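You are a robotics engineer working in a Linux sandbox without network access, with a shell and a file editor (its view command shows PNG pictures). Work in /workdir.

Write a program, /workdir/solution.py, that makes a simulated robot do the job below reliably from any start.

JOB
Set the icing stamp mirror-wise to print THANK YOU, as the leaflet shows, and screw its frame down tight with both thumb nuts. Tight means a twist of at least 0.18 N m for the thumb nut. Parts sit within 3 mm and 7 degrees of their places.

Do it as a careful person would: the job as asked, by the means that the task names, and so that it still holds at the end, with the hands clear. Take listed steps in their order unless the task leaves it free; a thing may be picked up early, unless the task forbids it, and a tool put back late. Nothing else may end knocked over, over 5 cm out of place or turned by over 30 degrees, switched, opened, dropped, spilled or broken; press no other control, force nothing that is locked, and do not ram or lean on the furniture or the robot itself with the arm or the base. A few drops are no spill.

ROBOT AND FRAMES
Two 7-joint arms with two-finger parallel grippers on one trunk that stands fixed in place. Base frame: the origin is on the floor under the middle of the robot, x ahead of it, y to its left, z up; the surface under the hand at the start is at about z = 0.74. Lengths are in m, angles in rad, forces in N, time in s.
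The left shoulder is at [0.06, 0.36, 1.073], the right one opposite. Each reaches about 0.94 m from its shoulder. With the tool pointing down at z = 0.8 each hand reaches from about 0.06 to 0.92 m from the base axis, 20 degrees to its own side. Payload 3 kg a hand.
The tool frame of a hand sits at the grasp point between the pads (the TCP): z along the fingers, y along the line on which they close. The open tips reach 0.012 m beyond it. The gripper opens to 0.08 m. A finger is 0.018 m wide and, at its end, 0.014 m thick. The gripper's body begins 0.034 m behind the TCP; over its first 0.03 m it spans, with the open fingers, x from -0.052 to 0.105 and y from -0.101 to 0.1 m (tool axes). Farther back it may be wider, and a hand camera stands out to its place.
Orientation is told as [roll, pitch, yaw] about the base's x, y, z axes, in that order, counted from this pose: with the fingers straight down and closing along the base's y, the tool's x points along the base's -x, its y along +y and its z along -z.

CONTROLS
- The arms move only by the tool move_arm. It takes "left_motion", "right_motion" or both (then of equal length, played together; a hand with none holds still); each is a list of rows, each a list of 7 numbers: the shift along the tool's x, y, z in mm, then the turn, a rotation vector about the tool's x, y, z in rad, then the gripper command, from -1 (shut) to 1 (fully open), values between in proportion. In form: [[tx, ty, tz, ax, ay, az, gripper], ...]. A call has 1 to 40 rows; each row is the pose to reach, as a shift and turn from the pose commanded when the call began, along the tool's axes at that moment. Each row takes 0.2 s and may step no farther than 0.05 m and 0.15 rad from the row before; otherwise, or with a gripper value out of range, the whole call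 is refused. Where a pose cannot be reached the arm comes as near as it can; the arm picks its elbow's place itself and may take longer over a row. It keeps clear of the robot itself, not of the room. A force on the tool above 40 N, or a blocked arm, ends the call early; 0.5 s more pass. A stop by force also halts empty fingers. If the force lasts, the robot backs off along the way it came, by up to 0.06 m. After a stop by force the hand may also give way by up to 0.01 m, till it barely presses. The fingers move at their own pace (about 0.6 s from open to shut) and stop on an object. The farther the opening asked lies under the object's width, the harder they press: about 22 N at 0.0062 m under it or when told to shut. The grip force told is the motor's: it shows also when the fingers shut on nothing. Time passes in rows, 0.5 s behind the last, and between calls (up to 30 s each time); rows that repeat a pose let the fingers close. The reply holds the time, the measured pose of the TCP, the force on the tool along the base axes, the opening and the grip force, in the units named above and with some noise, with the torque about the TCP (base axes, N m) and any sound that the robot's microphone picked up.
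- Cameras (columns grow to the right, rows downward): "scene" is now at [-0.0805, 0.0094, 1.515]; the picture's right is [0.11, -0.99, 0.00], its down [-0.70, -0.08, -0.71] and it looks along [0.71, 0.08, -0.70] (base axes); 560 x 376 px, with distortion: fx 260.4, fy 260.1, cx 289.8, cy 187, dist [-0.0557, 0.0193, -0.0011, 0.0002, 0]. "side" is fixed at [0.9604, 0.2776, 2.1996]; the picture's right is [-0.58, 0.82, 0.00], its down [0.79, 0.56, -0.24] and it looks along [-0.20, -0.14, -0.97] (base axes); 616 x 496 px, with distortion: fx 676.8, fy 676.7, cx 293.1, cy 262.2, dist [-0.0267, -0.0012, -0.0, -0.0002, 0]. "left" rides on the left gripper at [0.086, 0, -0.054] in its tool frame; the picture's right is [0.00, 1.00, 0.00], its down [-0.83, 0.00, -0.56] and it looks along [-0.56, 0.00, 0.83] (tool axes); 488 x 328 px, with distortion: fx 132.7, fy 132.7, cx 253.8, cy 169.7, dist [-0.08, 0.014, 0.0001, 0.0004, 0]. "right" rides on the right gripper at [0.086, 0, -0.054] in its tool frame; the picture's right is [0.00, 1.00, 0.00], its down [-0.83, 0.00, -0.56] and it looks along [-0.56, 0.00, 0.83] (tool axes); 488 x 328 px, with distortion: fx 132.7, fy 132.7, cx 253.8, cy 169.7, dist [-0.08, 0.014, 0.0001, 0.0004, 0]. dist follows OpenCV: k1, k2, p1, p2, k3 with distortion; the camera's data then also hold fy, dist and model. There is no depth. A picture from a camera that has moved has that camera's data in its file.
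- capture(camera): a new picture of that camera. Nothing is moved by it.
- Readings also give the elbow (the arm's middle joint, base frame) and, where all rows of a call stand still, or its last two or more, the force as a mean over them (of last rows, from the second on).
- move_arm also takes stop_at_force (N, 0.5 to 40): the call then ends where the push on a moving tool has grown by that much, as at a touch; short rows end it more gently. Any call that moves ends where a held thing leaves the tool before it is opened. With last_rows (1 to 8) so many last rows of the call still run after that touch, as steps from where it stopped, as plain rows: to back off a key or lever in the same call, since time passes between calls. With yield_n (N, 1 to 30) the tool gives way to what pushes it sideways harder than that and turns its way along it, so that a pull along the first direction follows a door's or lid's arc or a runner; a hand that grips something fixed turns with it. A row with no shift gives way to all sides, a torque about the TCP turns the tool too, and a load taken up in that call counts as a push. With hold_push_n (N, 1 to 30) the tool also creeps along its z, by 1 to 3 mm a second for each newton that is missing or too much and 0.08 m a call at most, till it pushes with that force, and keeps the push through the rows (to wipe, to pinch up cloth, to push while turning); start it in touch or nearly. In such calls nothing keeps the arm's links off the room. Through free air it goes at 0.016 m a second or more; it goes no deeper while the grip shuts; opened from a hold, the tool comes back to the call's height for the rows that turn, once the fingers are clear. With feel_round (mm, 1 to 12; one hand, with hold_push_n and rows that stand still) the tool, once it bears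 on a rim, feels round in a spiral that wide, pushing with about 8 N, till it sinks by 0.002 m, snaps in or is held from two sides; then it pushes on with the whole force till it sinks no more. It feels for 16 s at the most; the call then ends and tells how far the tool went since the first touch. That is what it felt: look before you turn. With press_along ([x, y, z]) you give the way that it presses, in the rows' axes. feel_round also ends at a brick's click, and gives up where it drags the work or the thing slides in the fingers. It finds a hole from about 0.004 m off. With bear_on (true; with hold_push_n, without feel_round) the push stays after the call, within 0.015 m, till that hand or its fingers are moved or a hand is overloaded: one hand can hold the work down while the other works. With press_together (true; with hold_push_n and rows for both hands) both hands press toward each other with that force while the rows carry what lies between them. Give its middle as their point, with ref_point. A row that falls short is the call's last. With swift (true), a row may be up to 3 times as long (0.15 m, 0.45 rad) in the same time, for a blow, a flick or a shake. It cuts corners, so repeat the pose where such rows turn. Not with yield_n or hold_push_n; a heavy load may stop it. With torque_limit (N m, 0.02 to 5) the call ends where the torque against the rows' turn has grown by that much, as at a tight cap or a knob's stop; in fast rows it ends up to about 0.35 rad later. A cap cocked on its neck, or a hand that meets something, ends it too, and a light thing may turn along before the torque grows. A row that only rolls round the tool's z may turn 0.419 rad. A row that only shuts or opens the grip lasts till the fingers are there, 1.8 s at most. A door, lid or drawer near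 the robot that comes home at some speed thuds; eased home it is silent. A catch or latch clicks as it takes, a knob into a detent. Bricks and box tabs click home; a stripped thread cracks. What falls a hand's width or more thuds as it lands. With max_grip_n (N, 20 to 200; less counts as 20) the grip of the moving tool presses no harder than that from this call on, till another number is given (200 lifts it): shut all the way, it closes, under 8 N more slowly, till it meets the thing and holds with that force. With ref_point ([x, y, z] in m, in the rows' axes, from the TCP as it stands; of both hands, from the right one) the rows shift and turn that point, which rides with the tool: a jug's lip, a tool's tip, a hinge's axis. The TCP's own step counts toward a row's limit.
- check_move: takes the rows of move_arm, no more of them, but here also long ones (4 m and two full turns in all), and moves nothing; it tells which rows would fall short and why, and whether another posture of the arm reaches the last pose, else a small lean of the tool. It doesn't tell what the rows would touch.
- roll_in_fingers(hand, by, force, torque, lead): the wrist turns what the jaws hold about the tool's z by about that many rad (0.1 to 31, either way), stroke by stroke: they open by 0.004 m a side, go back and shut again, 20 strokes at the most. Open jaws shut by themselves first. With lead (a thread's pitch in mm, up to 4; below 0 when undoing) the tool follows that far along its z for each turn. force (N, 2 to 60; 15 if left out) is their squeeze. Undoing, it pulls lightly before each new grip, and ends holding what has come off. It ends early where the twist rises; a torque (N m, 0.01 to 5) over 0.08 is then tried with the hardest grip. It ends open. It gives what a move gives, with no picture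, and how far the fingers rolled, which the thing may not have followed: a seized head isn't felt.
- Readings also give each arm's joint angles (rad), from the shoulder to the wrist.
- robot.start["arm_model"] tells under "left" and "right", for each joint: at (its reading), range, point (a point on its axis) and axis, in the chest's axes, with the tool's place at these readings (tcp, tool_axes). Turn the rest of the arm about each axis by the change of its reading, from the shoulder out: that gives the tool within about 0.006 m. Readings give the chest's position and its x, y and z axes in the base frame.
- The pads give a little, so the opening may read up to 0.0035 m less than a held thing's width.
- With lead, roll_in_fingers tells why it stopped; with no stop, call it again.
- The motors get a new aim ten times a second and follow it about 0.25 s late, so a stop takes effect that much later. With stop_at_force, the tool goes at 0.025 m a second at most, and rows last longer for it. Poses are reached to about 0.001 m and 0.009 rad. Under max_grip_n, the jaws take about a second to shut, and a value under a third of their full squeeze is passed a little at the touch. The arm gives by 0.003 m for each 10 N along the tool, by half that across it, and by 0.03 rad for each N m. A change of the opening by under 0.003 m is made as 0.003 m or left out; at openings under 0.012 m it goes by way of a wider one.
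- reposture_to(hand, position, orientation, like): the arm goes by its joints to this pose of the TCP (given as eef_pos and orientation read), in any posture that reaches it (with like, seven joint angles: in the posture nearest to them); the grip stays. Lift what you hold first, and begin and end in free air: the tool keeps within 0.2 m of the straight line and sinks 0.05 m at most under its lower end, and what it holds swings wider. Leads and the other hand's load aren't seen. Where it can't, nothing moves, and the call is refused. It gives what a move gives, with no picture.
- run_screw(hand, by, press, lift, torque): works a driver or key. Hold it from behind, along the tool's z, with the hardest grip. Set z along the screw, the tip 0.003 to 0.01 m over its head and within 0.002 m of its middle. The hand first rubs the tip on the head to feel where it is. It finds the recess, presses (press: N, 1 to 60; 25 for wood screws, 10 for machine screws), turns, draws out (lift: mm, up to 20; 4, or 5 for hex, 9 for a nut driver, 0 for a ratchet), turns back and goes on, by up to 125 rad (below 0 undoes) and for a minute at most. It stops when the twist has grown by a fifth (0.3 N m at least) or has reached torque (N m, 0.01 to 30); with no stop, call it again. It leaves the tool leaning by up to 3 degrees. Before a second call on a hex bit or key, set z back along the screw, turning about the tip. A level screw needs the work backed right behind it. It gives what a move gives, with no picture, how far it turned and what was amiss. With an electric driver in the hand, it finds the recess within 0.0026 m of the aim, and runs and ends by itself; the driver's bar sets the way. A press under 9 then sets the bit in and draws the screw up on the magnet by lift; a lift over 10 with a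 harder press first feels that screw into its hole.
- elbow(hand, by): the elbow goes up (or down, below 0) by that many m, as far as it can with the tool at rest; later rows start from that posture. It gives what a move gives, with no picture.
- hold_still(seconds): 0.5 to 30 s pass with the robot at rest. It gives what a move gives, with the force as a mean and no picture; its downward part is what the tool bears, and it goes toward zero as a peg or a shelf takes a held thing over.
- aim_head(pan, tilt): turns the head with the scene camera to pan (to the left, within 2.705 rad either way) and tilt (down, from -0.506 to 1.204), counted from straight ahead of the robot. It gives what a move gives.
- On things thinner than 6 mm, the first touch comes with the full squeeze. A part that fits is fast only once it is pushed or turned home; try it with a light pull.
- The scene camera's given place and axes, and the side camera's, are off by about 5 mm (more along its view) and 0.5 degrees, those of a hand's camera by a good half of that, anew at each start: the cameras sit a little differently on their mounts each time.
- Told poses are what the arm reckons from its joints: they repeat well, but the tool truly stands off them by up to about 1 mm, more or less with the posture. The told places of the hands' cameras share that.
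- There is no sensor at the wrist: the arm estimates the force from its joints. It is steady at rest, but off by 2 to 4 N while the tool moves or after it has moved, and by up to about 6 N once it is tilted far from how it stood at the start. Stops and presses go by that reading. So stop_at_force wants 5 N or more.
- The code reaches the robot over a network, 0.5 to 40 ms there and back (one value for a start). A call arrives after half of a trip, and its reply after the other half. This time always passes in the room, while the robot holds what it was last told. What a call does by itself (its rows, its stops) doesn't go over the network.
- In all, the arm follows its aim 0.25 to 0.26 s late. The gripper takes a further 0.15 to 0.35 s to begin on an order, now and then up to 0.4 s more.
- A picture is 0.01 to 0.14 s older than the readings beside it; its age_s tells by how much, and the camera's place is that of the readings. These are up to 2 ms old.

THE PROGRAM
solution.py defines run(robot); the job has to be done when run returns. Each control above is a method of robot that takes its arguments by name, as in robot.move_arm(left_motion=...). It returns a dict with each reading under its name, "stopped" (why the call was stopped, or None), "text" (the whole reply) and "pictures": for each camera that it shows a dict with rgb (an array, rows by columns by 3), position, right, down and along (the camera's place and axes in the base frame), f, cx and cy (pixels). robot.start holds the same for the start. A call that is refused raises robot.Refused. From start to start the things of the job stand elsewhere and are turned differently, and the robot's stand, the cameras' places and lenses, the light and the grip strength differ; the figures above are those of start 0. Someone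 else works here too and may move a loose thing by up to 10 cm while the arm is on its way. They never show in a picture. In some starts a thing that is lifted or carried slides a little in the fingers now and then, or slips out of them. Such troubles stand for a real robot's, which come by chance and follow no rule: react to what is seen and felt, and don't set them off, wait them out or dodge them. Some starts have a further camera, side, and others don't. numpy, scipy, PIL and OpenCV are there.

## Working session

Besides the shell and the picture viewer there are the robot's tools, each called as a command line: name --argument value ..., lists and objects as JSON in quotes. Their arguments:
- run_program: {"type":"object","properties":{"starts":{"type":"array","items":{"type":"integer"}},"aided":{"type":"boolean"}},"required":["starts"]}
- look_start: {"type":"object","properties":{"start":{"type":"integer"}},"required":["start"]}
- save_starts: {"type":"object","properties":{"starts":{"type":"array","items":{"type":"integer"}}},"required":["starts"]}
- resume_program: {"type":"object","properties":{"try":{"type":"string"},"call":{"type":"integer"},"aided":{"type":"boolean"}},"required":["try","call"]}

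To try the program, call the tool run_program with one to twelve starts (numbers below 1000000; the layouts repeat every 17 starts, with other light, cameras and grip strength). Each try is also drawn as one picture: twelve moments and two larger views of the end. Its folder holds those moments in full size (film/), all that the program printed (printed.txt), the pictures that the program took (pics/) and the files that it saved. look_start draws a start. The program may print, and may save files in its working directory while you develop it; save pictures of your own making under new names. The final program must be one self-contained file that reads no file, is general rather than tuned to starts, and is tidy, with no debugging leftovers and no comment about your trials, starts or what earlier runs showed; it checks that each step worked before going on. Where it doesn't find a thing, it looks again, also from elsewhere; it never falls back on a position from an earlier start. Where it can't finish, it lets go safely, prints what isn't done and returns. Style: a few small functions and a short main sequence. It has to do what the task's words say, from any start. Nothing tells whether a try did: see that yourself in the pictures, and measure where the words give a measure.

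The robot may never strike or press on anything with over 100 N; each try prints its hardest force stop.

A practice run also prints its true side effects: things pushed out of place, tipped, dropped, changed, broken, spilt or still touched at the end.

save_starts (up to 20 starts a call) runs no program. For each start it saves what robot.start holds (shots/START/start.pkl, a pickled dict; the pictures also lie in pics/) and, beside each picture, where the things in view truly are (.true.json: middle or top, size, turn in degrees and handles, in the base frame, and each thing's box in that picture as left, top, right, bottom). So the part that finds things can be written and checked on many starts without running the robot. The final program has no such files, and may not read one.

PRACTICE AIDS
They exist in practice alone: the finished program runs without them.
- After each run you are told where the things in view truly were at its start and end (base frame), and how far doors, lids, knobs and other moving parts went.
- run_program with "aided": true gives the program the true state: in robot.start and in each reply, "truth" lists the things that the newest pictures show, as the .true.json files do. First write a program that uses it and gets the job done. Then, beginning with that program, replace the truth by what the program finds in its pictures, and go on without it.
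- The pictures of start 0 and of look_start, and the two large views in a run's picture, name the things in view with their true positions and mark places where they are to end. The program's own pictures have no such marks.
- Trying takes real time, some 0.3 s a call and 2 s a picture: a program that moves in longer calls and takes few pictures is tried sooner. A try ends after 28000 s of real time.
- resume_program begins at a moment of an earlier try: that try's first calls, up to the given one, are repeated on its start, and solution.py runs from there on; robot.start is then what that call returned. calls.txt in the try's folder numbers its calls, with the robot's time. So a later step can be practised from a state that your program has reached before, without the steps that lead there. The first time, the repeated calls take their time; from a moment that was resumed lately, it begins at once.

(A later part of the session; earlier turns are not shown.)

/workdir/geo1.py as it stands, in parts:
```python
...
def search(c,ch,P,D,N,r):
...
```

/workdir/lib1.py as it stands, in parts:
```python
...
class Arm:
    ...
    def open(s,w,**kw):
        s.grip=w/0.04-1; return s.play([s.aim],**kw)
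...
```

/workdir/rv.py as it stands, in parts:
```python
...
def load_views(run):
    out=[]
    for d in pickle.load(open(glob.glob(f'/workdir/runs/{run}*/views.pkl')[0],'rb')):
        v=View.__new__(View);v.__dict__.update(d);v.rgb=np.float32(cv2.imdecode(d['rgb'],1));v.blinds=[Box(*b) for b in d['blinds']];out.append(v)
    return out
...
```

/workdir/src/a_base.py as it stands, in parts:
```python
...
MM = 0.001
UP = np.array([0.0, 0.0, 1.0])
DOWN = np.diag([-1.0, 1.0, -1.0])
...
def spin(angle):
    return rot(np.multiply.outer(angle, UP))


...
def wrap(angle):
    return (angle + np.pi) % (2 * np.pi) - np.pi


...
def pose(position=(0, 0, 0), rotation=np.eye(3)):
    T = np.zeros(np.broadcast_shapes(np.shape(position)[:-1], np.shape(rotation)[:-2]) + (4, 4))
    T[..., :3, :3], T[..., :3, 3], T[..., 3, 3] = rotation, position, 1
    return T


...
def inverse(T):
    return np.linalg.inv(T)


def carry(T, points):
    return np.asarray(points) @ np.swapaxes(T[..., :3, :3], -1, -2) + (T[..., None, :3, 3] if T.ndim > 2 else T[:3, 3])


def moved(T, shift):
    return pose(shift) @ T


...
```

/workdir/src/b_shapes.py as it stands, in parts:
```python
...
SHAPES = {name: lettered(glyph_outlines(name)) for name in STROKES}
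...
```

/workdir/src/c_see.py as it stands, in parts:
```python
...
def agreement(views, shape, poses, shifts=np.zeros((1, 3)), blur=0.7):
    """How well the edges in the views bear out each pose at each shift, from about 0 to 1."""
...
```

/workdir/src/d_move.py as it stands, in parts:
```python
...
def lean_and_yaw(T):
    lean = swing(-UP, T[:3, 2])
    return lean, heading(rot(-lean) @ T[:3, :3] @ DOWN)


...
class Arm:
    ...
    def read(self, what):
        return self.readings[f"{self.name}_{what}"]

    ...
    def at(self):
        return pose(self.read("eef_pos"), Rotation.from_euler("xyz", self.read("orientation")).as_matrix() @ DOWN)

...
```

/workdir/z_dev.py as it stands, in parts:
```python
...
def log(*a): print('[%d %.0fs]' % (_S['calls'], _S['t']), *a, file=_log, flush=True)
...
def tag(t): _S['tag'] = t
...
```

```bash
cd /workdir && awk '/STATE screw_on/{f=1} f' runs/027_start1/log.txt | grep -v "locate\|in hand\|looks\|move_arm" | sed 's/thumb nut/nut/g; s/stamp //g; s/ tilt 0.0//g; s/ tilt 0//g' | cut -c1-200 | sed -n '12,200p'
```

```text
[696 1004s]  check True (-94.7 -0.5 14.8 yaw 91.9) TRUE nut d=[ 0.4  0.3 -0.4] yaw -172.0
[702 1016s]    true (751.9 -57.0 776.6 yaw -91.0) [(-91.0, [0.751, -0.057, 0.771]), (-172.0, [0.752, 0.037, 0.791]), (-9.0, [0.8, -0.361, 0.754])]
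[708 1027s]    true (750.9 -58.2 776.6 yaw -90.8) [(-91.0, [0.752, -0.057, 0.771]), (-172.0, [0.752, 0.037, 0.791]), (-9.0, [0.8, -0.361, 0.754])]
[714 1093s]     roll_in_fingers ['fingers rolled: 16.598', 'strokes: 6']
[714 1093s]  roll False (751.4 37.1 800.3 yaw 128.8 lean 1) 0.0407 [-0.19, 0.05, -0.15]
[715 1160s]     roll_in_fingers ['fingers rolled: 15.708', 'strokes: 6']
[715 1160s]  roll False (750.6 38.1 800.1 yaw 126.1 lean 1) 0.0403 [-0.07, -0.08, -0.1]
[716 1222s]     roll_in_fingers ['fingers rolled: 7.941', 'strokes: 6', 'stopped: the twist at the wrist rose to the torque asked for']
[716 1222s]  roll True (750.5 35.1 800.8 yaw -97.2 lean -1) 0.0403 [-0.27, 0.08, -0.05]
[726 1235s]    true (750.7 -57.5 776.6 yaw -90.6) [(-90.0, [0.751, -0.056, 0.771]), (160.0, [0.752, 0.038, 0.785]), (-10.0, [0.8, -0.361, 0.754])]
[726 1235s]  gap left -1.649774593631581 nut [0.752, 0.038, 0.785] yaw 160.0; nut [0.8, -0.361, 0.754] yaw -10.0 tilt 51;
[726 1235s] screw_on left True nut [0.752, 0.038, 0.785] yaw 160.0; nut [0.8, -0.361, 0.754] yaw -10.0 tilt 51; block [0.751, -0.056, 0.771] yaw -90.0; frame [0.751, -0.056, 0.784] yaw -90.0;
[726 1235s] STATE screw_onright
[732 1245s]    true (751.0 -56.1 776.6 yaw -90.2) [(-90.0, [0.751, -0.056, 0.771]), (160.0, [0.752, 0.038, 0.785]), (-10.0, [0.8, -0.361, 0.754])]
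[732 1245s]  gap right None nut [0.752, 0.038, 0.785] yaw 160.0; nut [0.8, -0.361, 0.754] yaw -10.0 tilt 51;
[732 1245s] STATE bring nut
[740 1256s] examine right nut -> nut 0.87 (799.5 -361.0 753.8 yaw -0.3 tilt 53.2) TRUE nut d=[0.5 0.  0.2] yaw -10.0 tilt 51
[740 1256s]  fitting cost 1004.7
[740 1256s]  regrasp cost 18.2 right (585.5 -299.9 769.3 yaw -67.5 lean -8)
[740 1256s]  take right (799.6 -366.6 765.5 yaw -89.6 lean 48) open 46 cost 5.6
[749 1274s]  held [-5.53 -0.   12.11] width 0.0252 35.7
[754 1282s] STATE bring nut
[764 1296s] examine right nut -> nut 0.93 (588.4 -306.2 757.5 yaw 2.0) TRUE nut d=[ 0.6  0.2 -0.5] yaw 7.0
[764 1296s]  take right (588.4 -306.2 766.5 yaw 2.0 lean 0) open 46 cost 3.5
[773 1311s]  held [-0.02  0.    9.7 ] width 0.0259 35.6
[777 1315s]    true (751.1 -56.0 776.6 yaw -90.3) [(-90.0, [0.751, -0.056, 0.771]), (160.0, [0.752, 0.038, 0.785]), (5.0, [0.751, -0.15, 0.826])]
[778 1317s]   go True (750.6 -150.0 809.1 yaw -0.3 lean 0) err [-0.32 -0.21  0.8 ] F [0.7, -0.6, 0.6]
[783 1321s]   go True (750.6 -150.0 800.6 yaw -0.3 lean 0) err [ 0.08  0.69 -0.3 ] F [-0.6, -2.4, 1.0]
[786 1323s]    true (751.0 -55.3 776.6 yaw -90.1) [(-90.0, [0.751, -0.055, 0.771]), (160.0, [0.752, 0.039, 0.785]), (5.0, [0.751, -0.149, 0.791])]
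[786 1323s]  check True (94.4 -0.7 14.8 yaw 91.7) TRUE nut d=[ 0.9  0.7 -0.4] yaw 5.0
[793 1336s]    true (750.0 -56.6 776.6 yaw -90.4) [(-90.0, [0.751, -0.055, 0.771]), (160.0, [0.752, 0.039, 0.785]), (5.0, [0.751, -0.149, 0.791])]
[799 1345s]    true (751.5 -55.5 776.6 yaw -90.2) [(-90.0, [0.752, -0.055, 0.771]), (160.0, [0.752, 0.039, 0.785]), (5.0, [0.751, -0.149, 0.791])]
[805 1414s]     roll_in_fingers ['fingers rolled: 16.232', 'strokes: 6']
[805 1414s]  roll False (749.8 -149.8 799.9 yaw -30.8 lean -1) 0.041 [0.11, 0.24, -0.03]
[806 1478s]     roll_in_fingers ['fingers rolled: 12.846', 'strokes: 5']
[806 1478s]  roll False (749.7 -150.3 798.5 yaw 132.6 lean -0) 0.0407 [0.02, 0.22, -0.11]
[807 1526s]     roll_in_fingers ['fingers rolled: 8.831', 'strokes: 6', 'stopped: the twist at the wrist rose to the torque asked for']
[807 1526s]  roll True (749.0 -150.5 797.1 yaw 22.9 lean -1) 0.0403 [0.03, 0.31, 0.16]
[816 1536s]    true (750.8 -56.0 776.6 yaw -90.7) [(-91.0, [0.751, -0.056, 0.771]), (160.0, [0.752, 0.038, 0.785]), (-20.0, [0.75, -0.15, 0.785])]
[816 1536s]  gap right -1.5683500689567254 nut [0.752, 0.038, 0.785] yaw 160.0; nut [0.75, -0.15, 0.785] yaw -20.0;
[816 1536s] screw_on right True nut [0.752, 0.038, 0.785] yaw 160.0; nut [0.75, -0.15, 0.785] yaw -20.0; block [0.751, -0.056, 0.771] yaw -91.0; frame [0.751, -0.056, 0.784] yaw -90.0;
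[816 1536s] STATE tightenleft
[821 1542s]    true (751.3 -56.0 776.6 yaw -90.8) [(-91.0, [0.751, -0.056, 0.771]), (160.0, [0.752, 0.038, 0.785]), (-20.0, [0.75, -0.15, 0.785])]
[822 1545s]   go True (716.0 -150.5 795.1 yaw 89.2 lean 0) err [ 0.33 -0.01 -0.8 ] F [-0.6, -0.2, 0.0]
[827 1552s]    true (751.6 -56.7 776.6 yaw -90.8) [(-91.0, [0.752, -0.055, 0.771]), (160.0, [0.753, 0.039, 0.785]), (-20.0, [0.751, -0.149, 0.785])]
[828 1554s]   go True (752.9 37.3 795.4 yaw -0.8 lean 0) err [ 0.4  -0.28  1.7 ] F [0.1, 0.1, 0.6]
[832 1573s]     roll_in_fingers ['fingers rolled: 1.204', 'strokes: 2', 'stopped: the twist at the wrist rose to the torque asked for']
[832 1573s]  roll True (753.4 38.8 796.3 yaw -9.4 lean 0) 0.0407 [-0.19, -0.06, -0.04]
[836 1578s]    true (752.7 -57.3 776.6 yaw -91.1) [(-91.0, [0.753, -0.056, 0.771]), (158.0, [0.755, 0.038, 0.785]), (-21.0, [0.752, -0.15, 0.785])]
[840 1582s]    true (753.8 -57.7 776.6 yaw -91.4) [(-91.0, [0.754, -0.056, 0.771]), (157.0, [0.756, 0.038, 0.785]), (-21.0, [0.752, -0.15, 0.785])]
[844 1586s]    true (754.1 -58.2 776.6 yaw -91.6) [(-92.0, [0.754, -0.057, 0.771]), (157.0, [0.757, 0.037, 0.785]), (-21.0, [0.752, -0.151, 0.785])]
[844 1586s]  wring (0.22, 3, 8) True
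[848 1590s]    true (754.5 -58.5 776.6 yaw -91.8) [(-92.0, [0.755, -0.057, 0.771]), (155.0, [0.758, 0.037, 0.785]), (-21.0, [0.752, -0.151, 0.785])]
[854 1596s]    true (755.3 -58.8 776.6 yaw -92.2) [(-92.0, [0.756, -0.057, 0.771]), (154.0, [0.759, 0.037, 0.785]), (-22.0, [0.752, -0.151, 0.785])]
[854 1596s]  wring (0.35, 2, 12) True
[863 1606s]    true (755.0 -58.6 776.6 yaw -92.3) [(-92.0, [0.755, -0.057, 0.771]), (154.0, [0.759, 0.037, 0.785]), (-22.0, [0.752, -0.151, 0.785])]
[863 1606s]  gap left -1.5466220967045308 nut [0.759, 0.037, 0.785] yaw 154.0; nut [0.752, -0.151, 0.785] yaw -22.0;
[863 1606s] tighten left True nut [0.759, 0.037, 0.785] yaw 154.0; nut [0.752, -0.151, 0.785] yaw -22.0; block [0.755, -0.057, 0.771] yaw -92.0; frame [0.755, -0.057, 0.784] yaw -92.0;
[863 1606s] STATE tightenright
[866 1610s]    true (754.5 -58.6 776.6 yaw -92.3) [(-92.0, [0.755, -0.057, 0.771]), (154.0, [0.759, 0.037, 0.785]), (-22.0, [0.752, -0.151, 0.785])]
[867 1612s]   go True (724.4 37.6 795.1 yaw -92.3 lean 0) err [ 0.22 -0.55 -0.3 ] F [-0.5, -0.3, -0.4]
[873 1620s]    true (756.1 -58.2 776.6 yaw -92.4) [(-93.0, [0.756, -0.058, 0.771]), (153.0, [0.76, 0.036, 0.785]), (-22.0, [0.752, -0.152, 0.785])]
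[874 1622s]   go True (752.1 -152.2 795.4 yaw -2.4 lean 0) err [ 0.66 -1.04  0.5 ] F [1.0, -1.4, 1.6]
[879 1637s]     roll_in_fingers ['fingers rolled: 0.035', 'strokes: 2', 'stopped: the twist at the wrist rose to the torque asked for']
[879 1637s]  roll True (752.3 -152.2 795.0 yaw -11.2 lean -0) 0.0407 [0.08, 0.13, -0.13]
[883 1642s]    true (756.9 -57.9 776.6 yaw -92.3) [(-92.0, [0.757, -0.058, 0.771]), (154.0, [0.761, 0.036, 0.785]), (-24.0, [0.753, -0.152, 0.785])]
[889 1648s]    true (756.8 -57.9 776.6 yaw -92.4) [(-93.0, [0.757, -0.058, 0.771]), (153.0, [0.761, 0.036, 0.785]), (-23.0, [0.752, -0.152, 0.785])]
[893 1652s]    true (756.6 -57.9 776.6 yaw -92.4) [(-93.0, [0.757, -0.058, 0.771]), (153.0, [0.761, 0.036, 0.785]), (-23.0, [0.753, -0.152, 0.785])]
[893 1652s]  wring (0.22, 3, 8) True
[897 1658s]    true (756.8 -57.1 776.6 yaw -92.5) [(-93.0, [0.756, -0.058, 0.771]), (153.0, [0.761, 0.036, 0.785]), (-34.0, [0.752, -0.152, 0.785])]
[901 1664s]    true (756.4 -57.7 776.6 yaw -92.6) [(-93.0, [0.756, -0.058, 0.771]), (153.0, [0.761, 0.036, 0.785]), (-37.0, [0.752, -0.152, 0.785])]
[901 1664s]  wring (0.35, 2, 12) True
[910 1676s]    true (755.8 -57.7 776.6 yaw -92.5) [(-93.0, [0.756, -0.058, 0.771]), (153.0, [0.76, 0.036, 0.785]), (-37.0, [0.752, -0.152, 0.785])]
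[910 1676s]  gap right -1.470841726513239 nut [0.76, 0.036, 0.785] yaw 153.0; nut [0.752, -0.152, 0.785] yaw -37.0;
[910 1676s] tighten right True nut [0.76, 0.036, 0.785] yaw 153.0; nut [0.752, -0.152, 0.785] yaw -37.0; block [0.756, -0.058, 0.771] yaw -93.0; frame [0.756, -0.058, 0.784] yaw -92.0;
[910 1676s] let_go right False
[914 1683s] let_go left False
[914 1683s] END real 2433 cpu 73 pictures 170 rss 456 elbows 0.4272 -0.487 122
```

```bash
cd /workdir && cat > nutlog.py <<'E'
import re,sys
for d in sys.argv[1:]:
    out=[];on=0;side=None
    for l in open(d+'/log.txt'):
        m=re.search(r'STATE (screw_on|tighten)(left|right)',l)
        if m: on=1;side=m[2];out.append('\n '+m[1]+' '+side+':');continue
        if not on: continue
        if '   true (' in l:
            L=eval(l[l.index(') [')+2:]);b=L[0];n=[x for x in L[1:] if 0.78<x[1][2]<0.8 and (x[1][1]>b[1][1])==(side=='left')]
            if n:
                v='%d'%((n[0][0]-b[0])%360)
                if out[-1]!=v: out.append(v)
        elif 'roll_in_fingers' in l: out.append('R%s%s'%(re.search(r'rolled: ([-\d.]+)',l)[1],'T' if 'rose to' in l else 'S'+re.search(r'about ([\d.]+)',l)[1] if 'too hard' in l else '!' if 'stopped' in l else ''))
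        elif ' wring' in l: out.append('W'+re.search(r'\(([\d.]+)',l)[1]+l.split()[-1][0])
        elif 'torque grew' in l: out.append('s'+re.search(r'row (\d+)',l)[1])
        elif 'TROUBLE' in l: out.append('TROUBLE')
        elif ' gap ' in l: out.append('gap'+l.split()[4][:4])
    print(d,*out)
E
python nutlog.py runs/027_start{3,8,10,12}
```

```text
runs/027_start3 
 screw_on left: gapNone 144 R19.722 R15.708 R7.802T TROUBLE 115 
 screw_on left: 115 gap-1.5 115 R16.581 R15.708 R11.554 R4.381T TROUBLE 111 
 screw_on left: 111 gap-1.0 111 R9.303T 109 gap-1.2 
 screw_on right: gapNone 274 R16.406 R16.424 R10.838T 249 gap-1.7 
 tighten left: 109 R5.864T s7 107 s7 107 s7 108 W0.22T s7 107 106 s15 105 W0.35T 105 gap-1.7 
 tighten right: 248 249 R9.669T s9 242 s9 242 s9 241 W0.22T s11 239 s10 239 W0.35T 239 gap-1.5
runs/027_start8 
 screw_on left: gapNone 349 R19.722 R15.708 R2.374T 319 gap-1.7 
 screw_on right: gapNone 137 R17.104 R15.272 R5.445T TROUBLE 110 
 screw_on right: 110 gap-1.7 110 R7.784T 104 gap-1.8 
 tighten left: 319 320 R8.884T s7 316 s7 316 s7 314 W0.22T s8 314 s8 312 W0.35T 312 gap-1.4 
 tighten right: 104 R0.035T s7 101 s7 101 s7 101 W0.22T s8 99 s8 98 W0.35T 98 gap-1.4
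runs/027_start10 
 screw_on left: gapNone 349 341 R19.548 R15.708 R2.374T 306 gap-2.3 
 screw_on right: gapNone 87 86 R16.232 R16.424 R5.009T TROUBLE 66 
 screw_on right: 66 gap-2.0 66 R0.192T TROUBLE 64 
 screw_on right: 64 gap-1.8 64 65 R0.698T TROUBLE 63 
 screw_on right: 63 gap-1.8 63 R5.376T 57 gap-1.5 
 tighten left: 307 306 R4.398T s7 306 s10 308 s9 307 W0.22T s13 300 s14 296 W0.35T TROUBLE 297 
 tighten left: 297 296 R0.384T s7 297 s7 296 s7 294 W0.22T s7 291 s7 290 W0.35T 290 gap-2.4 
 tighten right: 57 56 R0.367T s7 54 s7 51 s7 49 W0.22T s7 49 s8 48 W0.35T TROUBLE 48 
 tighten right: 48 R5.707T s8 45 s8 46 s8 47 W0.22T s8 48 s8 47 W0.35T 48 gap-1.4
runs/027_start12 
 screw_on left: gapNone 123 R19.373 R15.708 R5.149T 75 gap-1.6 
 screw_on right: gapNone 351 352 R15.359 R16.057 R8.046T TROUBLE 334 
 screw_on right: 334 gap-1.9 334 333 R1.431T TROUBLE 332 
 screw_on right: 332 gap-1.5 332 R1.466T TROUBLE 329 
 screw_on right: 329 gap-1.8 329 R1.518T 326 gap-2.0 
 tighten left: 76 R16.232 
 tighten left: 73 R13.09 
 tighten left: 70 R6.423T s10 70 s11 71 s11 70 W0.22T s10 70 s11 70 W0.35T 70 gap-1.7 
 tighten right: 326 327 R11.956 
 tighten right: TROUBLE 324 
 tighten right: 324 R8.971T s8 322 s8 321 s8 320 W0.22T s8 320 s9 318 W0.35T TROUBLE 318 
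 tighten right: 318 R10.053 
 tighten right: TROUBLE 315 
 tighten right: 315 316 R12.636T s12 313 s7 313 s12 313 W0.22T s13 309 s13 309 W0.35T TROUBLE 309 
 tighten right: 309 R8.57 
 tighten right: TROUBLE 307 
 tighten right: 307 R9.564T s7 306 s7 305 s7 305 W0.22T s8 305 s7 305 W0.35T TROUBLE 306 
 tighten right: 306 305 R6.597T s7 305 s7 305 s7 305 W0.22T s15 305 s16 304 W0.35T TROUBLE
```

```bash
cd /workdir && sed -n '/^\[19[0-9] /,/^\[335 /p' runs/027_start10/log.txt | grep -v "looks" | sed 's/ tilt 0.0//g' | cut -c1-190 | head -70
```

```text
[194 323s]     move_arm ["stopped in row 1 (left hand): the force on the tool changed by as much as was asked; the commanded pose now lies on the row's line, as far along as the tool got"]
[194 323s]   go False (765.8 61.8 791.3 yaw -98.7 lean 0) err [-0.02  0.03  3.7 ] F [-0.4, -0.6, 0.8]
[195 324s]   go True (766.0 63.1 799.8 yaw -98.7 lean 0) err [ 0.19 -0.46 -0.4 ] F [0.2, -0.5, -1.4]
[198 327s]     move_arm ["stopped in row 1 (left hand): the force on the tool changed by as much as was asked; the commanded pose now lies on the row's line, as far along as the tool got"]
[198 327s]   go False (766.0 63.1 791.3 yaw -98.7 lean 0) err [ 0.29 -0.66  3.8 ] F [-0.8, 1.0, 0.4]
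[199 327s]   go True (765.6 60.5 799.8 yaw -98.7 lean 0) err [-0.32  1.21 -0.2 ] F [-1.0, 0.1, -0.7]
[204 331s]   go True (765.6 60.5 791.3 yaw -98.7 lean 0) err [0.68 1.11 3.6 ] F [-2.1, 2.7, 4.9]
[205 332s]   go True (767.1 61.6 799.8 yaw -98.7 lean 0) err [-0.2   0.02  0.5 ] F [-0.7, 0.7, -1.1]
[210 336s]     move_arm ["stopped in row 1 (left hand): the force on the tool changed by as much as was asked; the commanded pose now lies on the row's line, as far along as the tool got"]
[210 336s]   go False (767.1 61.6 791.3 yaw -98.7 lean 0) err [0.1  0.12 3.8 ] F [-0.5, 0.5, -1.1]
[211 337s]   go True (764.5 62.0 799.8 yaw -98.7 lean 0) err [-0.13 -0.07 -0.6 ] F [0.7, 1.3, -2.3]
[216 341s]     move_arm ["stopped in row 1 (left hand): the force on the tool changed by as much as was asked; the commanded pose now lies on the row's line, as far along as the tool got"]
[216 341s]   go False (764.5 62.0 791.3 yaw -98.7 lean 0) err [ 0.67 -0.47  3.9 ] F [-0.5, -0.5, 0.3]
[216 341s] TROUBLE in fit the N did not go into its place
[216 341s]  regrasp cost 14.7 left (600.0 198.0 771.8 yaw -90.0 lean 0)
[219 347s]     move_arm ["stopped in row 2 (left hand): the force on the tool changed by as much as was asked; the commanded pose now lies on the row's line, as far along as the tool got"]
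[219 347s]   go False (600.0 198.0 772.3 yaw -90.0 lean 0) err [-0.4  -1.04  2.9 ] F [-1.5, 0.4, -1.2]
[221 349s] let_go left False
[221 349s] let_go right False
[228 360s]   locate BOARD 2 0.85 moved [4.21 0.95 0.  ] 0.17
[228 360s]   locate FRAME 2 0.95 moved [ 0.39 -0.14  0.  ] 0.22
[228 360s]   locate BLOCK 2 0.66 moved [ 0.76 -3.73  0.  ] -0.64
[228 360s] overview (704.2 13.0 752.0 yaw -92.3) (740.8 40.3 776.6 yaw -98.1) (608.4 15.9 767.0 yaw -92.3)
[228 360s] STATE bring N
[239 377s] examine left N -> N 0.88 (599.7 196.6 762.0 yaw -90.1) TRUE letter n tile d=[0.3 0.4 2. ] yaw 90.0 tilt 0
[239 377s]  take left (599.7 196.6 772.0 yaw -90.1 lean 0) open 39 cost 2.7
[246 389s]   in hand letter n tile [-0.21 -0.68  7.9 ] yaw 90.0 tilt 0 w 0.019
[246 389s]  held [-0.59  0.    9.9 ] width 0.019 40.5
[249 393s]   in hand letter n tile [-0.86 -0.39 13.7 ] yaw 82.0 tilt 1 w 0.0189
[249 393s]   locate BLOCK 1 0.59 moved [-1.15  1.74  0.  ] -0.57
[250 395s]   go True (764.9 62.0 799.9 yaw -98.7 lean 0) err [ 0.47  1.3  -0.7 ] F [-0.7, 0.4, 0.4]
[255 398s]   go True (764.9 62.0 791.4 yaw -98.7 lean 0) err [0.97 0.3  5.5 ] F [-3.1, 2.2, 8.4]
[256 400s]   go True (765.1 63.3 799.9 yaw -98.7 lean 0) err [ 0.28 -0.18 -0.1 ] F [-2.1, 0.3, -1.5]
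[260 403s]     move_arm ["stopped in row 1 (left hand): the force on the tool changed by as much as was asked; the commanded pose now lies on the row's line, as far along as the tool got"]
[260 403s]   go False (765.1 63.3 791.4 yaw -98.7 lean 0) err [ 0.48 -0.18  5.9 ] F [-0.9, -0.6, 0.1]
[261 404s]   go True (764.7 60.7 799.9 yaw -98.7 lean 0) err [-0.93  0.99 -0.4 ] F [-0.2, 1.5, -0.4]
[266 407s]     move_arm ["stopped in row 1 (left hand): the force on the tool changed by as much as was asked; the commanded pose now lies on the row's line, as far along as the tool got"]
[266 407s]   go False (764.7 60.7 791.4 yaw -98.7 lean 0) err [-0.23  0.29  5.8 ] F [0.0, 0.6, -0.3]
[267 408s]   go True (766.2 61.8 799.9 yaw -98.7 lean 0) err [-0.31  0.3   0.  ] F [-0.9, 0.4, -0.4]
[272 412s]   go True (766.2 61.8 791.4 yaw -98.7 lean 0) err [ 0.09 -0.8   5.5 ] F [-3.6, 1.4, 8.3]
[273 413s]   go True (763.6 62.2 799.9 yaw -98.7 lean 0) err [-0.64 -0.49 -0.1 ] F [-0.7, 0.5, -1.7]
[278 417s]     move_arm ["stopped in row 1 (left hand): the force on the tool changed by as much as was asked; the commanded pose now lies on the row's line, as far along as the tool got"]
[278 417s]   go False (763.6 62.2 791.4 yaw -98.7 lean 0) err [ 0.26 -0.09  5.7 ] F [-0.7, 0.4, -0.3]
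[278 417s] TROUBLE in fit the N did not go into its place
[278 417s]  regrasp cost 14.7 left (600.2 198.5 771.9 yaw -112.5 lean 0)
[281 423s]     move_arm ["stopped in row 2 (left hand): the force on the tool changed by as much as was asked; the commanded pose now lies on the row's line, as far along as the tool got"]
[281 423s]   go False (600.2 198.5 772.4 yaw -112.5 lean 0) err [0.18 0.06 5.  ] F [-0.8, -1.0, 0.0]
[283 426s] let_go left False
[283 426s] let_go right False
[291 438s]   locate BOARD 2 0.87 moved [-0.73  0.6   0.  ] 0.21
[291 438s]   locate FRAME 2 0.95 moved [0.21 0.4  0.  ] 0.01
[291 438s]   locate BLOCK 2 0.69 moved [-0.51  0.69  0.  ] -1.07
[291 438s] overview (703.3 12.6 752.0 yaw -92.3) (739.5 40.7 776.6 yaw -98.6) (608.2 16.4 767.0 yaw -92.5)
[291 438s] STATE bring N
[302 454s] examine left N -> N 0.94 (600.3 197.8 762.0 yaw 67.0) TRUE letter n tile d=[-0.3  0.2  2. ] yaw 68.0 tilt 0
[302 454s]  take left (600.3 197.8 772.0 yaw 67.0 lean 0) open 39 cost 2.7
[312 473s]   in hand letter n tile [-0.49 -0.43  7.8 ] yaw 66.0 tilt 0 w 0.019
[312 473s]  held [-0.46 -0.    9.8 ] width 0.019 40.6
[319 482s]   in hand letter n tile [-1.18 -0.68  7.4 ] yaw -99.0 tilt 1 w 0.019
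[319 482s]   locate BLOCK 1 0.55 moved [-1.02  1.6   0.  ] -0.21
[320 484s]   go True (763.8 62.1 799.8 yaw -98.8 lean 0) err [-0.39  0.19 -0.  ] F [-0.7, 0.6, -0.6]
[325 488s]   go True (763.8 62.1 791.3 yaw -98.8 lean 0) err [-0.19  0.49 -0.1 ] F [-1.0, 0.4, -1.0]
[328 490s]   locate BLOCK 1 0.60 moved [-0.79 -0.02  0.  ] 0.10
[328 490s]  check False (-22.6 22.0 5.4 yaw 1.0) TRUE letter n tile d=[ 0.2 -0.2  2. ] yaw -99.0 tilt 0
[328 490s] STATE bring N
[336 502s] examine left N -> N 0.94 (763.1 61.1 781.5 yaw 79.9) TRUE letter n tile d=[-0.1 -0.1  2.5] yaw -99.0 tilt 0
[336 502s] STATE bring A
[356 538s] examine right tile -> tile 0.80 (890.0 -163.6 749.7 yaw 85.7 tilt 89.4) TRUE letter a tile d=[1.  0.6 0.3] yaw 43.0 tilt 90
[356 538s]  fitting cost 3299.6
[356 538s]  regrasp cost 46.2 right (596.2 199.6 771.2 yaw -22.5 lean -24)
```

```bash
cd /workdir && cat > sliplog.py <<'E'
import re,sys,numpy as np
for d in sys.argv[1:]:
    out=[];first=None
    for l in open(d+'/log.txt'):
        if ' take ' in l: first=None;tk=l.split()[0]
        m=re.search(r'in hand (.*?) \[(.*?)\] yaw (\S+) tilt (\S+) w (\S+)',l)
        if m:
            p=np.array(m[2].split(),float);nm=m[1].replace('letter ','').replace(' tile','').replace('thumb ','').replace('stamp ','')
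            if first is None: first=p,float(m[4])
            elif abs(p-first[0]).max()>1.6 or abs(float(m[4])-first[1])>2: out.append('%s%s:%s t%s>%s w%s'%(l.split()[0],nm,(p-first[0]).round(1),first[1],m[4],m[5]))
            else: out.append('.')
        if 'left the tool' in l and 'TROUBLE' not in l: out.append(l.split()[0]+'DROP')
    print(d[5:],*out)
E
python sliplog.py runs/027_*; sed -n '/^\[12[0-9] /,/^\[190 /p' runs/027_start1/log.txt | cut -c1-220 | head -24
```

```text
027_start0 . . . . . . . . . . . [563o:[  0.3 -22.   -1. ] t0.0>0 w0.0027 .
027_start1 [142DROP . . . . . . . . . . . [646o:[ 0.  21.4 -0.4] t0.0>0 w0.0025 . [654o:[-1.6 22.5 -0.4] t0.0>0 w0.0025 . .
027_start10 . . [249n:[-0.6  0.3  5.8] t0.0>1 w0.0189 . . [500h:[ 0.3 -0.8  3.8] t0.0>0 w0.019 . . . . . . . . [844o:[  0.7 -22.   -0.8] t0.0>0 w0.0026 . [933nut:[ 0.1 -0.4  0.9] t0.0>5 w0.0258 .
027_start12 . . . . . . . . . . . [594o:[  1.2 -23.4  -0.7] t0.0>0 w0.0025 . .
027_start3 . . . . . . . . . . . [598o:[ -0.3 -21.8  -0.2] t0.0>0 w0.0027 . .
027_start8 . [234n:[0.1 0.2 1.9] t0.0>0 w0.0192 . . . . . . . . . [622o:[  0.5 -22.1  -0.4] t0.0>0 w0.0027 . .
```

```bash
cd /workdir && grep -n "" runs/027_start1/log.txt | sed -n '14,50p' | cut -c1-230 | grep -v locate; echo; grep -B3 -A3 "^\[19[0-3] " runs/027_start10/log.txt | cut -c1-200 | head -14; sed -n '/^\[92[0-9] /,/^\[945 /p' runs/027_start10/log.txt | cut -c1-200 | head -12
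```

```text
15:[96 135s] loose O:0.99(634,238) U:1.00(731,-332) K:0.90(718,97) N:0.68(886,123) Y:0.89(564,-192) nut:0.87(614,179) H:1.02(631,-271) T:0.67(547,191) tile:0.57(890,-302) heart:1.19(760,242) nut:0.84(800,-361) heart:0.77(526,-271)
16:[96 135s] STATE bring K
17:[105 175s] examine left K -> K 1.08 (718.5 97.3 762.0 yaw 160.9 tilt 0.0) TRUE letter k tile d=[0.5 0.7 2. ] yaw 161.0 tilt 0
18:[105 175s]  fitting cost 16.6
19:[105 175s]  regrasp cost 13.9 left (588.0 114.0 769.0 yaw -90.0 lean 0)
20:[105 175s]  take left (718.5 97.3 769.0 yaw -109.1 lean 0) open 39 cost 1.8
21:[112 186s]   in hand letter k tile [ 0.6  -0.11  5.1 ] yaw 161.0 tilt 0 w 0.0194
22:[112 186s]  held [-0.22 -0.    7.1 ] width 0.0194 35.7
23:[117 194s] STATE bring K
24:[130 214s] examine right K -> K 1.11 (589.0 114.4 762.0 yaw 179.8 tilt 0.0) TRUE letter k tile d=[-0.   0.6  2. ] yaw -180.0 tilt 0
25:[130 214s]  take right (589.0 114.4 772.0 yaw -0.2 lean 0) open 39 cost 2.7
26:[139 230s]   in hand letter k tile [0.2  0.79 8.2 ] yaw 180.0 tilt 0 w 0.0191
27:[139 230s]  held [ 0.2  0.  10.2] width 0.0191 35.7
28:[142 234s]     move_arm ['stopped in row 8 (right hand): the held thing left the tool; the commanded pose is now the measured one']
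29:[142 234s] TROUBLE in travel the right hand did not get to its place: stopped in row 8 (right hand): the held thing left the tool; the commanded pose is now the measured one
30:[142 234s] let_go right False
31:[142 234s] let_go left False
35:[149 245s] overview (704.7 -58.3 752.0 yaw -90.1 tilt 0.0) (748.2 -56.9 776.6 yaw -90.1 tilt 0.0) (609.4 -57.4 767.0 yaw -90.1 tilt 0.0)
36:[149 245s] STATE bring K
37:[161 264s] examine right K -> K 1.14 (678.6 65.0 762.0 yaw -148.3 tilt 0.0) TRUE letter k tile d=[0.4 1.  2. ] yaw -148.0 tilt 0
38:[161 264s]  take right (678.6 65.0 772.0 yaw 9.2 lean 0) open 39 cost 6.5
39:[169 282s]   in hand letter k tile [-0.44  0.76  8.1 ] yaw -149.0 tilt 0 w 0.0248
40:[169 282s]  held [ 0.11  0.   10.1 ] width 0.0248 36.2
41:[174 288s]   in hand letter k tile [ 0.21 -0.78  8.9 ] yaw -90.0 tilt 2 w 0.0191
43:[175 290s]   go True (770.7 -9.3 800.1 yaw 89.9 lean -0) err [-0.41 -0.41 -0.5 ] F [1.5, -1.7, 1.0]
44:[180 294s]   go True (770.7 -9.3 791.6 yaw 89.9 lean -0) err [0.49 0.09 0.8 ] F [-1.8, -1.1, 3.5]
46:[183 296s]    looks K 0.75
47:[183 296s]  check True (-46.4 22.1 5.4 yaw -0.8 tilt 0.0) TRUE letter k tile d=[-0.2  0.2  2. ] yaw -90.0 tilt 0
48:[183 296s] STATE bring N
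49:[198 317s] examine left N -> N 1.00 (886.2 123.1 750.0 yaw -18.0 tilt 0.0) TRUE letter n tile d=[0.8 0.9 2. ] yaw -19.0 tilt 0
50:[198 317s]  fitting cost 766.2

[921 1346s] examine left nut -> nut 0.83 (752.9 133.0 789.0 yaw 3.0 tilt 0.0) TRUE thumb nut d=[ 0.1 -0.   2. ] yaw -109.0 tilt 0
[921 1346s]  take left (752.9 133.0 798.0 yaw 3.0 lean 0) open 46 cost 3.5
[929 1360s]   in hand thumb nut [ 0.2  -0.12  7.6 ] yaw -109.0 tilt 0 w 0.0258
[929 1360s]  held [ 0.27 -0.    9.6 ] width 0.0258 40.2
[933 1363s]   in hand thumb nut [ 0.34 -0.49  8.5 ] yaw -117.0 tilt 5 w 0.0258
[933 1363s]   locate STAMP 1 0.79 moved [1.79 3.3  0.  ] -0.26
[933 1363s]    true (742.0 42.0 776.6 yaw -98.1 tilt 0.0) [(-98.0, [0.742, 0.042, 0.771]), (-178.0, [0.75, 0.307, 0.757]), (-117.0, [0.753, 0.132, 0.827])]
[934 1365s]   go True (755.4 135.1 809.0 yaw -8.1 lean 0) err [0.27 0.33 0.3 ] F [-1.6, 0.9, -0.9]
[938 1368s]   go True (755.4 135.1 800.5 yaw -8.1 lean 0) err [-0.73 -0.07 -0.5 ] F [-1.5, 1.4, -0.9]
[941 1370s]   locate STAMP 1 0.80 moved [-0.31 -0.54  0.  ] 0.21
[941 1370s]    true (741.6 41.5 776.6 yaw -97.9 tilt 0.0) [(-98.0, [0.742, 0.042, 0.771]), (-178.0, [0.75, 0.307, 0.757]), (-117.0, [0.754, 0.135, 0.791])]
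[941 1370s]    looks nut 1.00
```

```bash
cd /workdir
cat > t14.py <<'E'
exec(open('/workdir/rv.py').read())
for run in sys.argv[1:]:
  V=load_views(run);out=[]
  for k,v in enumerate(V):
    if v.tag.startswith('fit') and v.width<0.03 and V[k-1].tag=='take':
        kind=v.tag.split()[1];w=v
        t=min(w.truth,key=lambda t:np.linalg.norm(np.array(t.get('centre',(9,9,9)))-w.at[:3,3]))
        yaw=np.radians(t['yaw']);ty=lean_and_yaw(w.at)[1]
        flip=abs(wrap(yaw-ty))>1.5
        H=pose((9 if kind=='nut' else 10)*MM*UP,DOWN@spin(np.pi*flip));w.blinds=w.blinds[:6]
        dz=np.arange(-3,12,0.5)*MM
        sc=agreement([w],SHAPES[kind],moved(w.at@H,-dz[:,None]*UP))[:,0]
        true=carry(inverse(w.at),t['centre'])[2]*1e3-(8.5 if kind=='nut' else 8.25)
        out.append('%s %.1f/%.1f(%.2f)'%(kind[:2],dz[sc.argmax()]*1e3,true,sc.max()))
  print(run,*out,sep=' | ')
E
export OMP_NUM_THREADS=1 OPENBLAS_NUM_THREADS=1; python t14.py 027_start0 027_start1/../027_start1 027_start3 027_start8 027_start10 027_start12 2>&1 | cut -c1-520; for d in runs/027*; do awk '/STATE frame/{exit} /looks/{a[n++]=$4":"$5} END{for(i=n-10;i<n;i++) printf a[i]" "; print ""}' $d/log.txt; done
```

```text
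027_start0 | K -1.0/-0.7(0.38) | N 0.5/0.2(0.39) | A 0.5/0.8(0.44) | H 1.5/0.6(0.45) | T -0.5/-0.9(0.43) | he -0.5/0.3(0.44) | U 1.5/-0.1(0.45) | O -1.5/0.3(0.37) | Y -0.5/0.1(0.43) | he -0.5/-1.0(0.40) | nu -1.0/1.1(0.81)
027_start1/../027_start1 | K -1.0/-0.8(0.28) | N 0.0/0.2(0.28) | N 5.5/5.5(0.29) | N -0.5/-0.9(0.33) | A -1.0/-0.9(0.31) | H 4.0/3.9(0.38) | H -0.5/-0.6(0.37) | T -0.5/-0.1(0.25) | he 0.5/-0.1(0.30) | U 0.5/0.1(0.46) | O -0.5/-0.1(0.24) | Y -1.5/-0.7(0.47) | he -0.5/0.5(0.44) | nu 0.0/0.1(0.78) | nu -1.0/-0.0(0.74) | nu -1.5/-0.6(0.85)
027_start3 | K -1.5/0.4(0.36) | N -1.0/0.0(0.35) | A -1.0/0.0(0.42) | H -1.0/-0.5(0.41) | T -0.5/-0.2(0.49) | he -1.0/-0.8(0.42) | U 1.5/0.3(0.45) | O -1.0/0.1(0.39) | Y -1.5/0.5(0.45) | he -0.5/0.6(0.41) | nu -1.0/0.4(0.83) | nu -1.0/-0.1(0.87)
027_start8 | K -1.0/-0.1(0.36) | N 2.5/1.3(0.31) | A -1.0/-0.4(0.39) | H 0.0/-0.9(0.47) | T -1.5/-0.6(0.42) | he -1.5/-0.4(0.44) | U 0.5/-0.4(0.44) | O -1.5/-1.3(0.36) | Y 0.5/-0.2(0.42) | he -2.0/0.8(0.41) | nu -1.5/1.0(0.86) | nu 0.0/0.6(0.90)
027_start10 | K -1.0/-0.8(0.28) | N 0.0/0.2(0.28) | N 5.5/5.5(0.29) | N -0.5/-0.9(0.33) | A -1.0/-0.9(0.31) | H 4.0/3.9(0.38) | H -0.5/-0.6(0.37) | T -0.5/-0.1(0.25) | he 0.5/-0.1(0.30) | U 0.5/0.1(0.46) | O -0.5/-0.1(0.24) | Y -1.5/-0.7(0.47) | he -0.5/0.5(0.44) | nu 0.0/0.1(0.78) | nu -1.0/-0.0(0.74) | nu -1.5/-0.6(0.85)
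027_start12 | K -1.5/-0.5(0.37) | N 0.5/-0.1(0.38) | A 1.0/1.0(0.41) | H 0.5/-0.1(0.43) | T -1.0/0.5(0.37) | he 0.0/-0.5(0.43) | U 0.0/0.4(0.48) | O -1.0/-0.4(0.32) | Y -0.5/0.0(0.44) | he 1.0/0.0(0.47) | nu -0.5/0.6(0.79) | nu 0.0/0.3(0.82)
K:0.80 N:0.84 A:0.92 H:0.72 T:0.75 heart:0.87 U:0.72 O:0.56 Y:0.68 heart:0.71 
K:0.76 N:0.75 A:0.92 H:0.95 T:0.97 heart:0.82 U:0.76 O:0.78 Y:0.87 heart:0.96 
K:0.78 N:0.79 A:0.94 H:0.91 T:0.94 heart:0.78 U:0.65 O:0.73 Y:0.85 heart:0.96 
K:0.78 N:0.72 A:0.94 H:0.91 T:0.95 heart:0.84 U:0.63 O:0.71 Y:0.83 heart:0.91 
K:0.86 N:0.89 A:0.91 H:0.69 T:0.74 heart:0.92 U:0.67 O:0.63 Y:0.72 heart:0.76 
K:0.72 N:0.72 A:0.88 H:0.91 T:0.92 heart:0.82 U:0.56 O:0.66 Y:0.84 heart:0.89 
```

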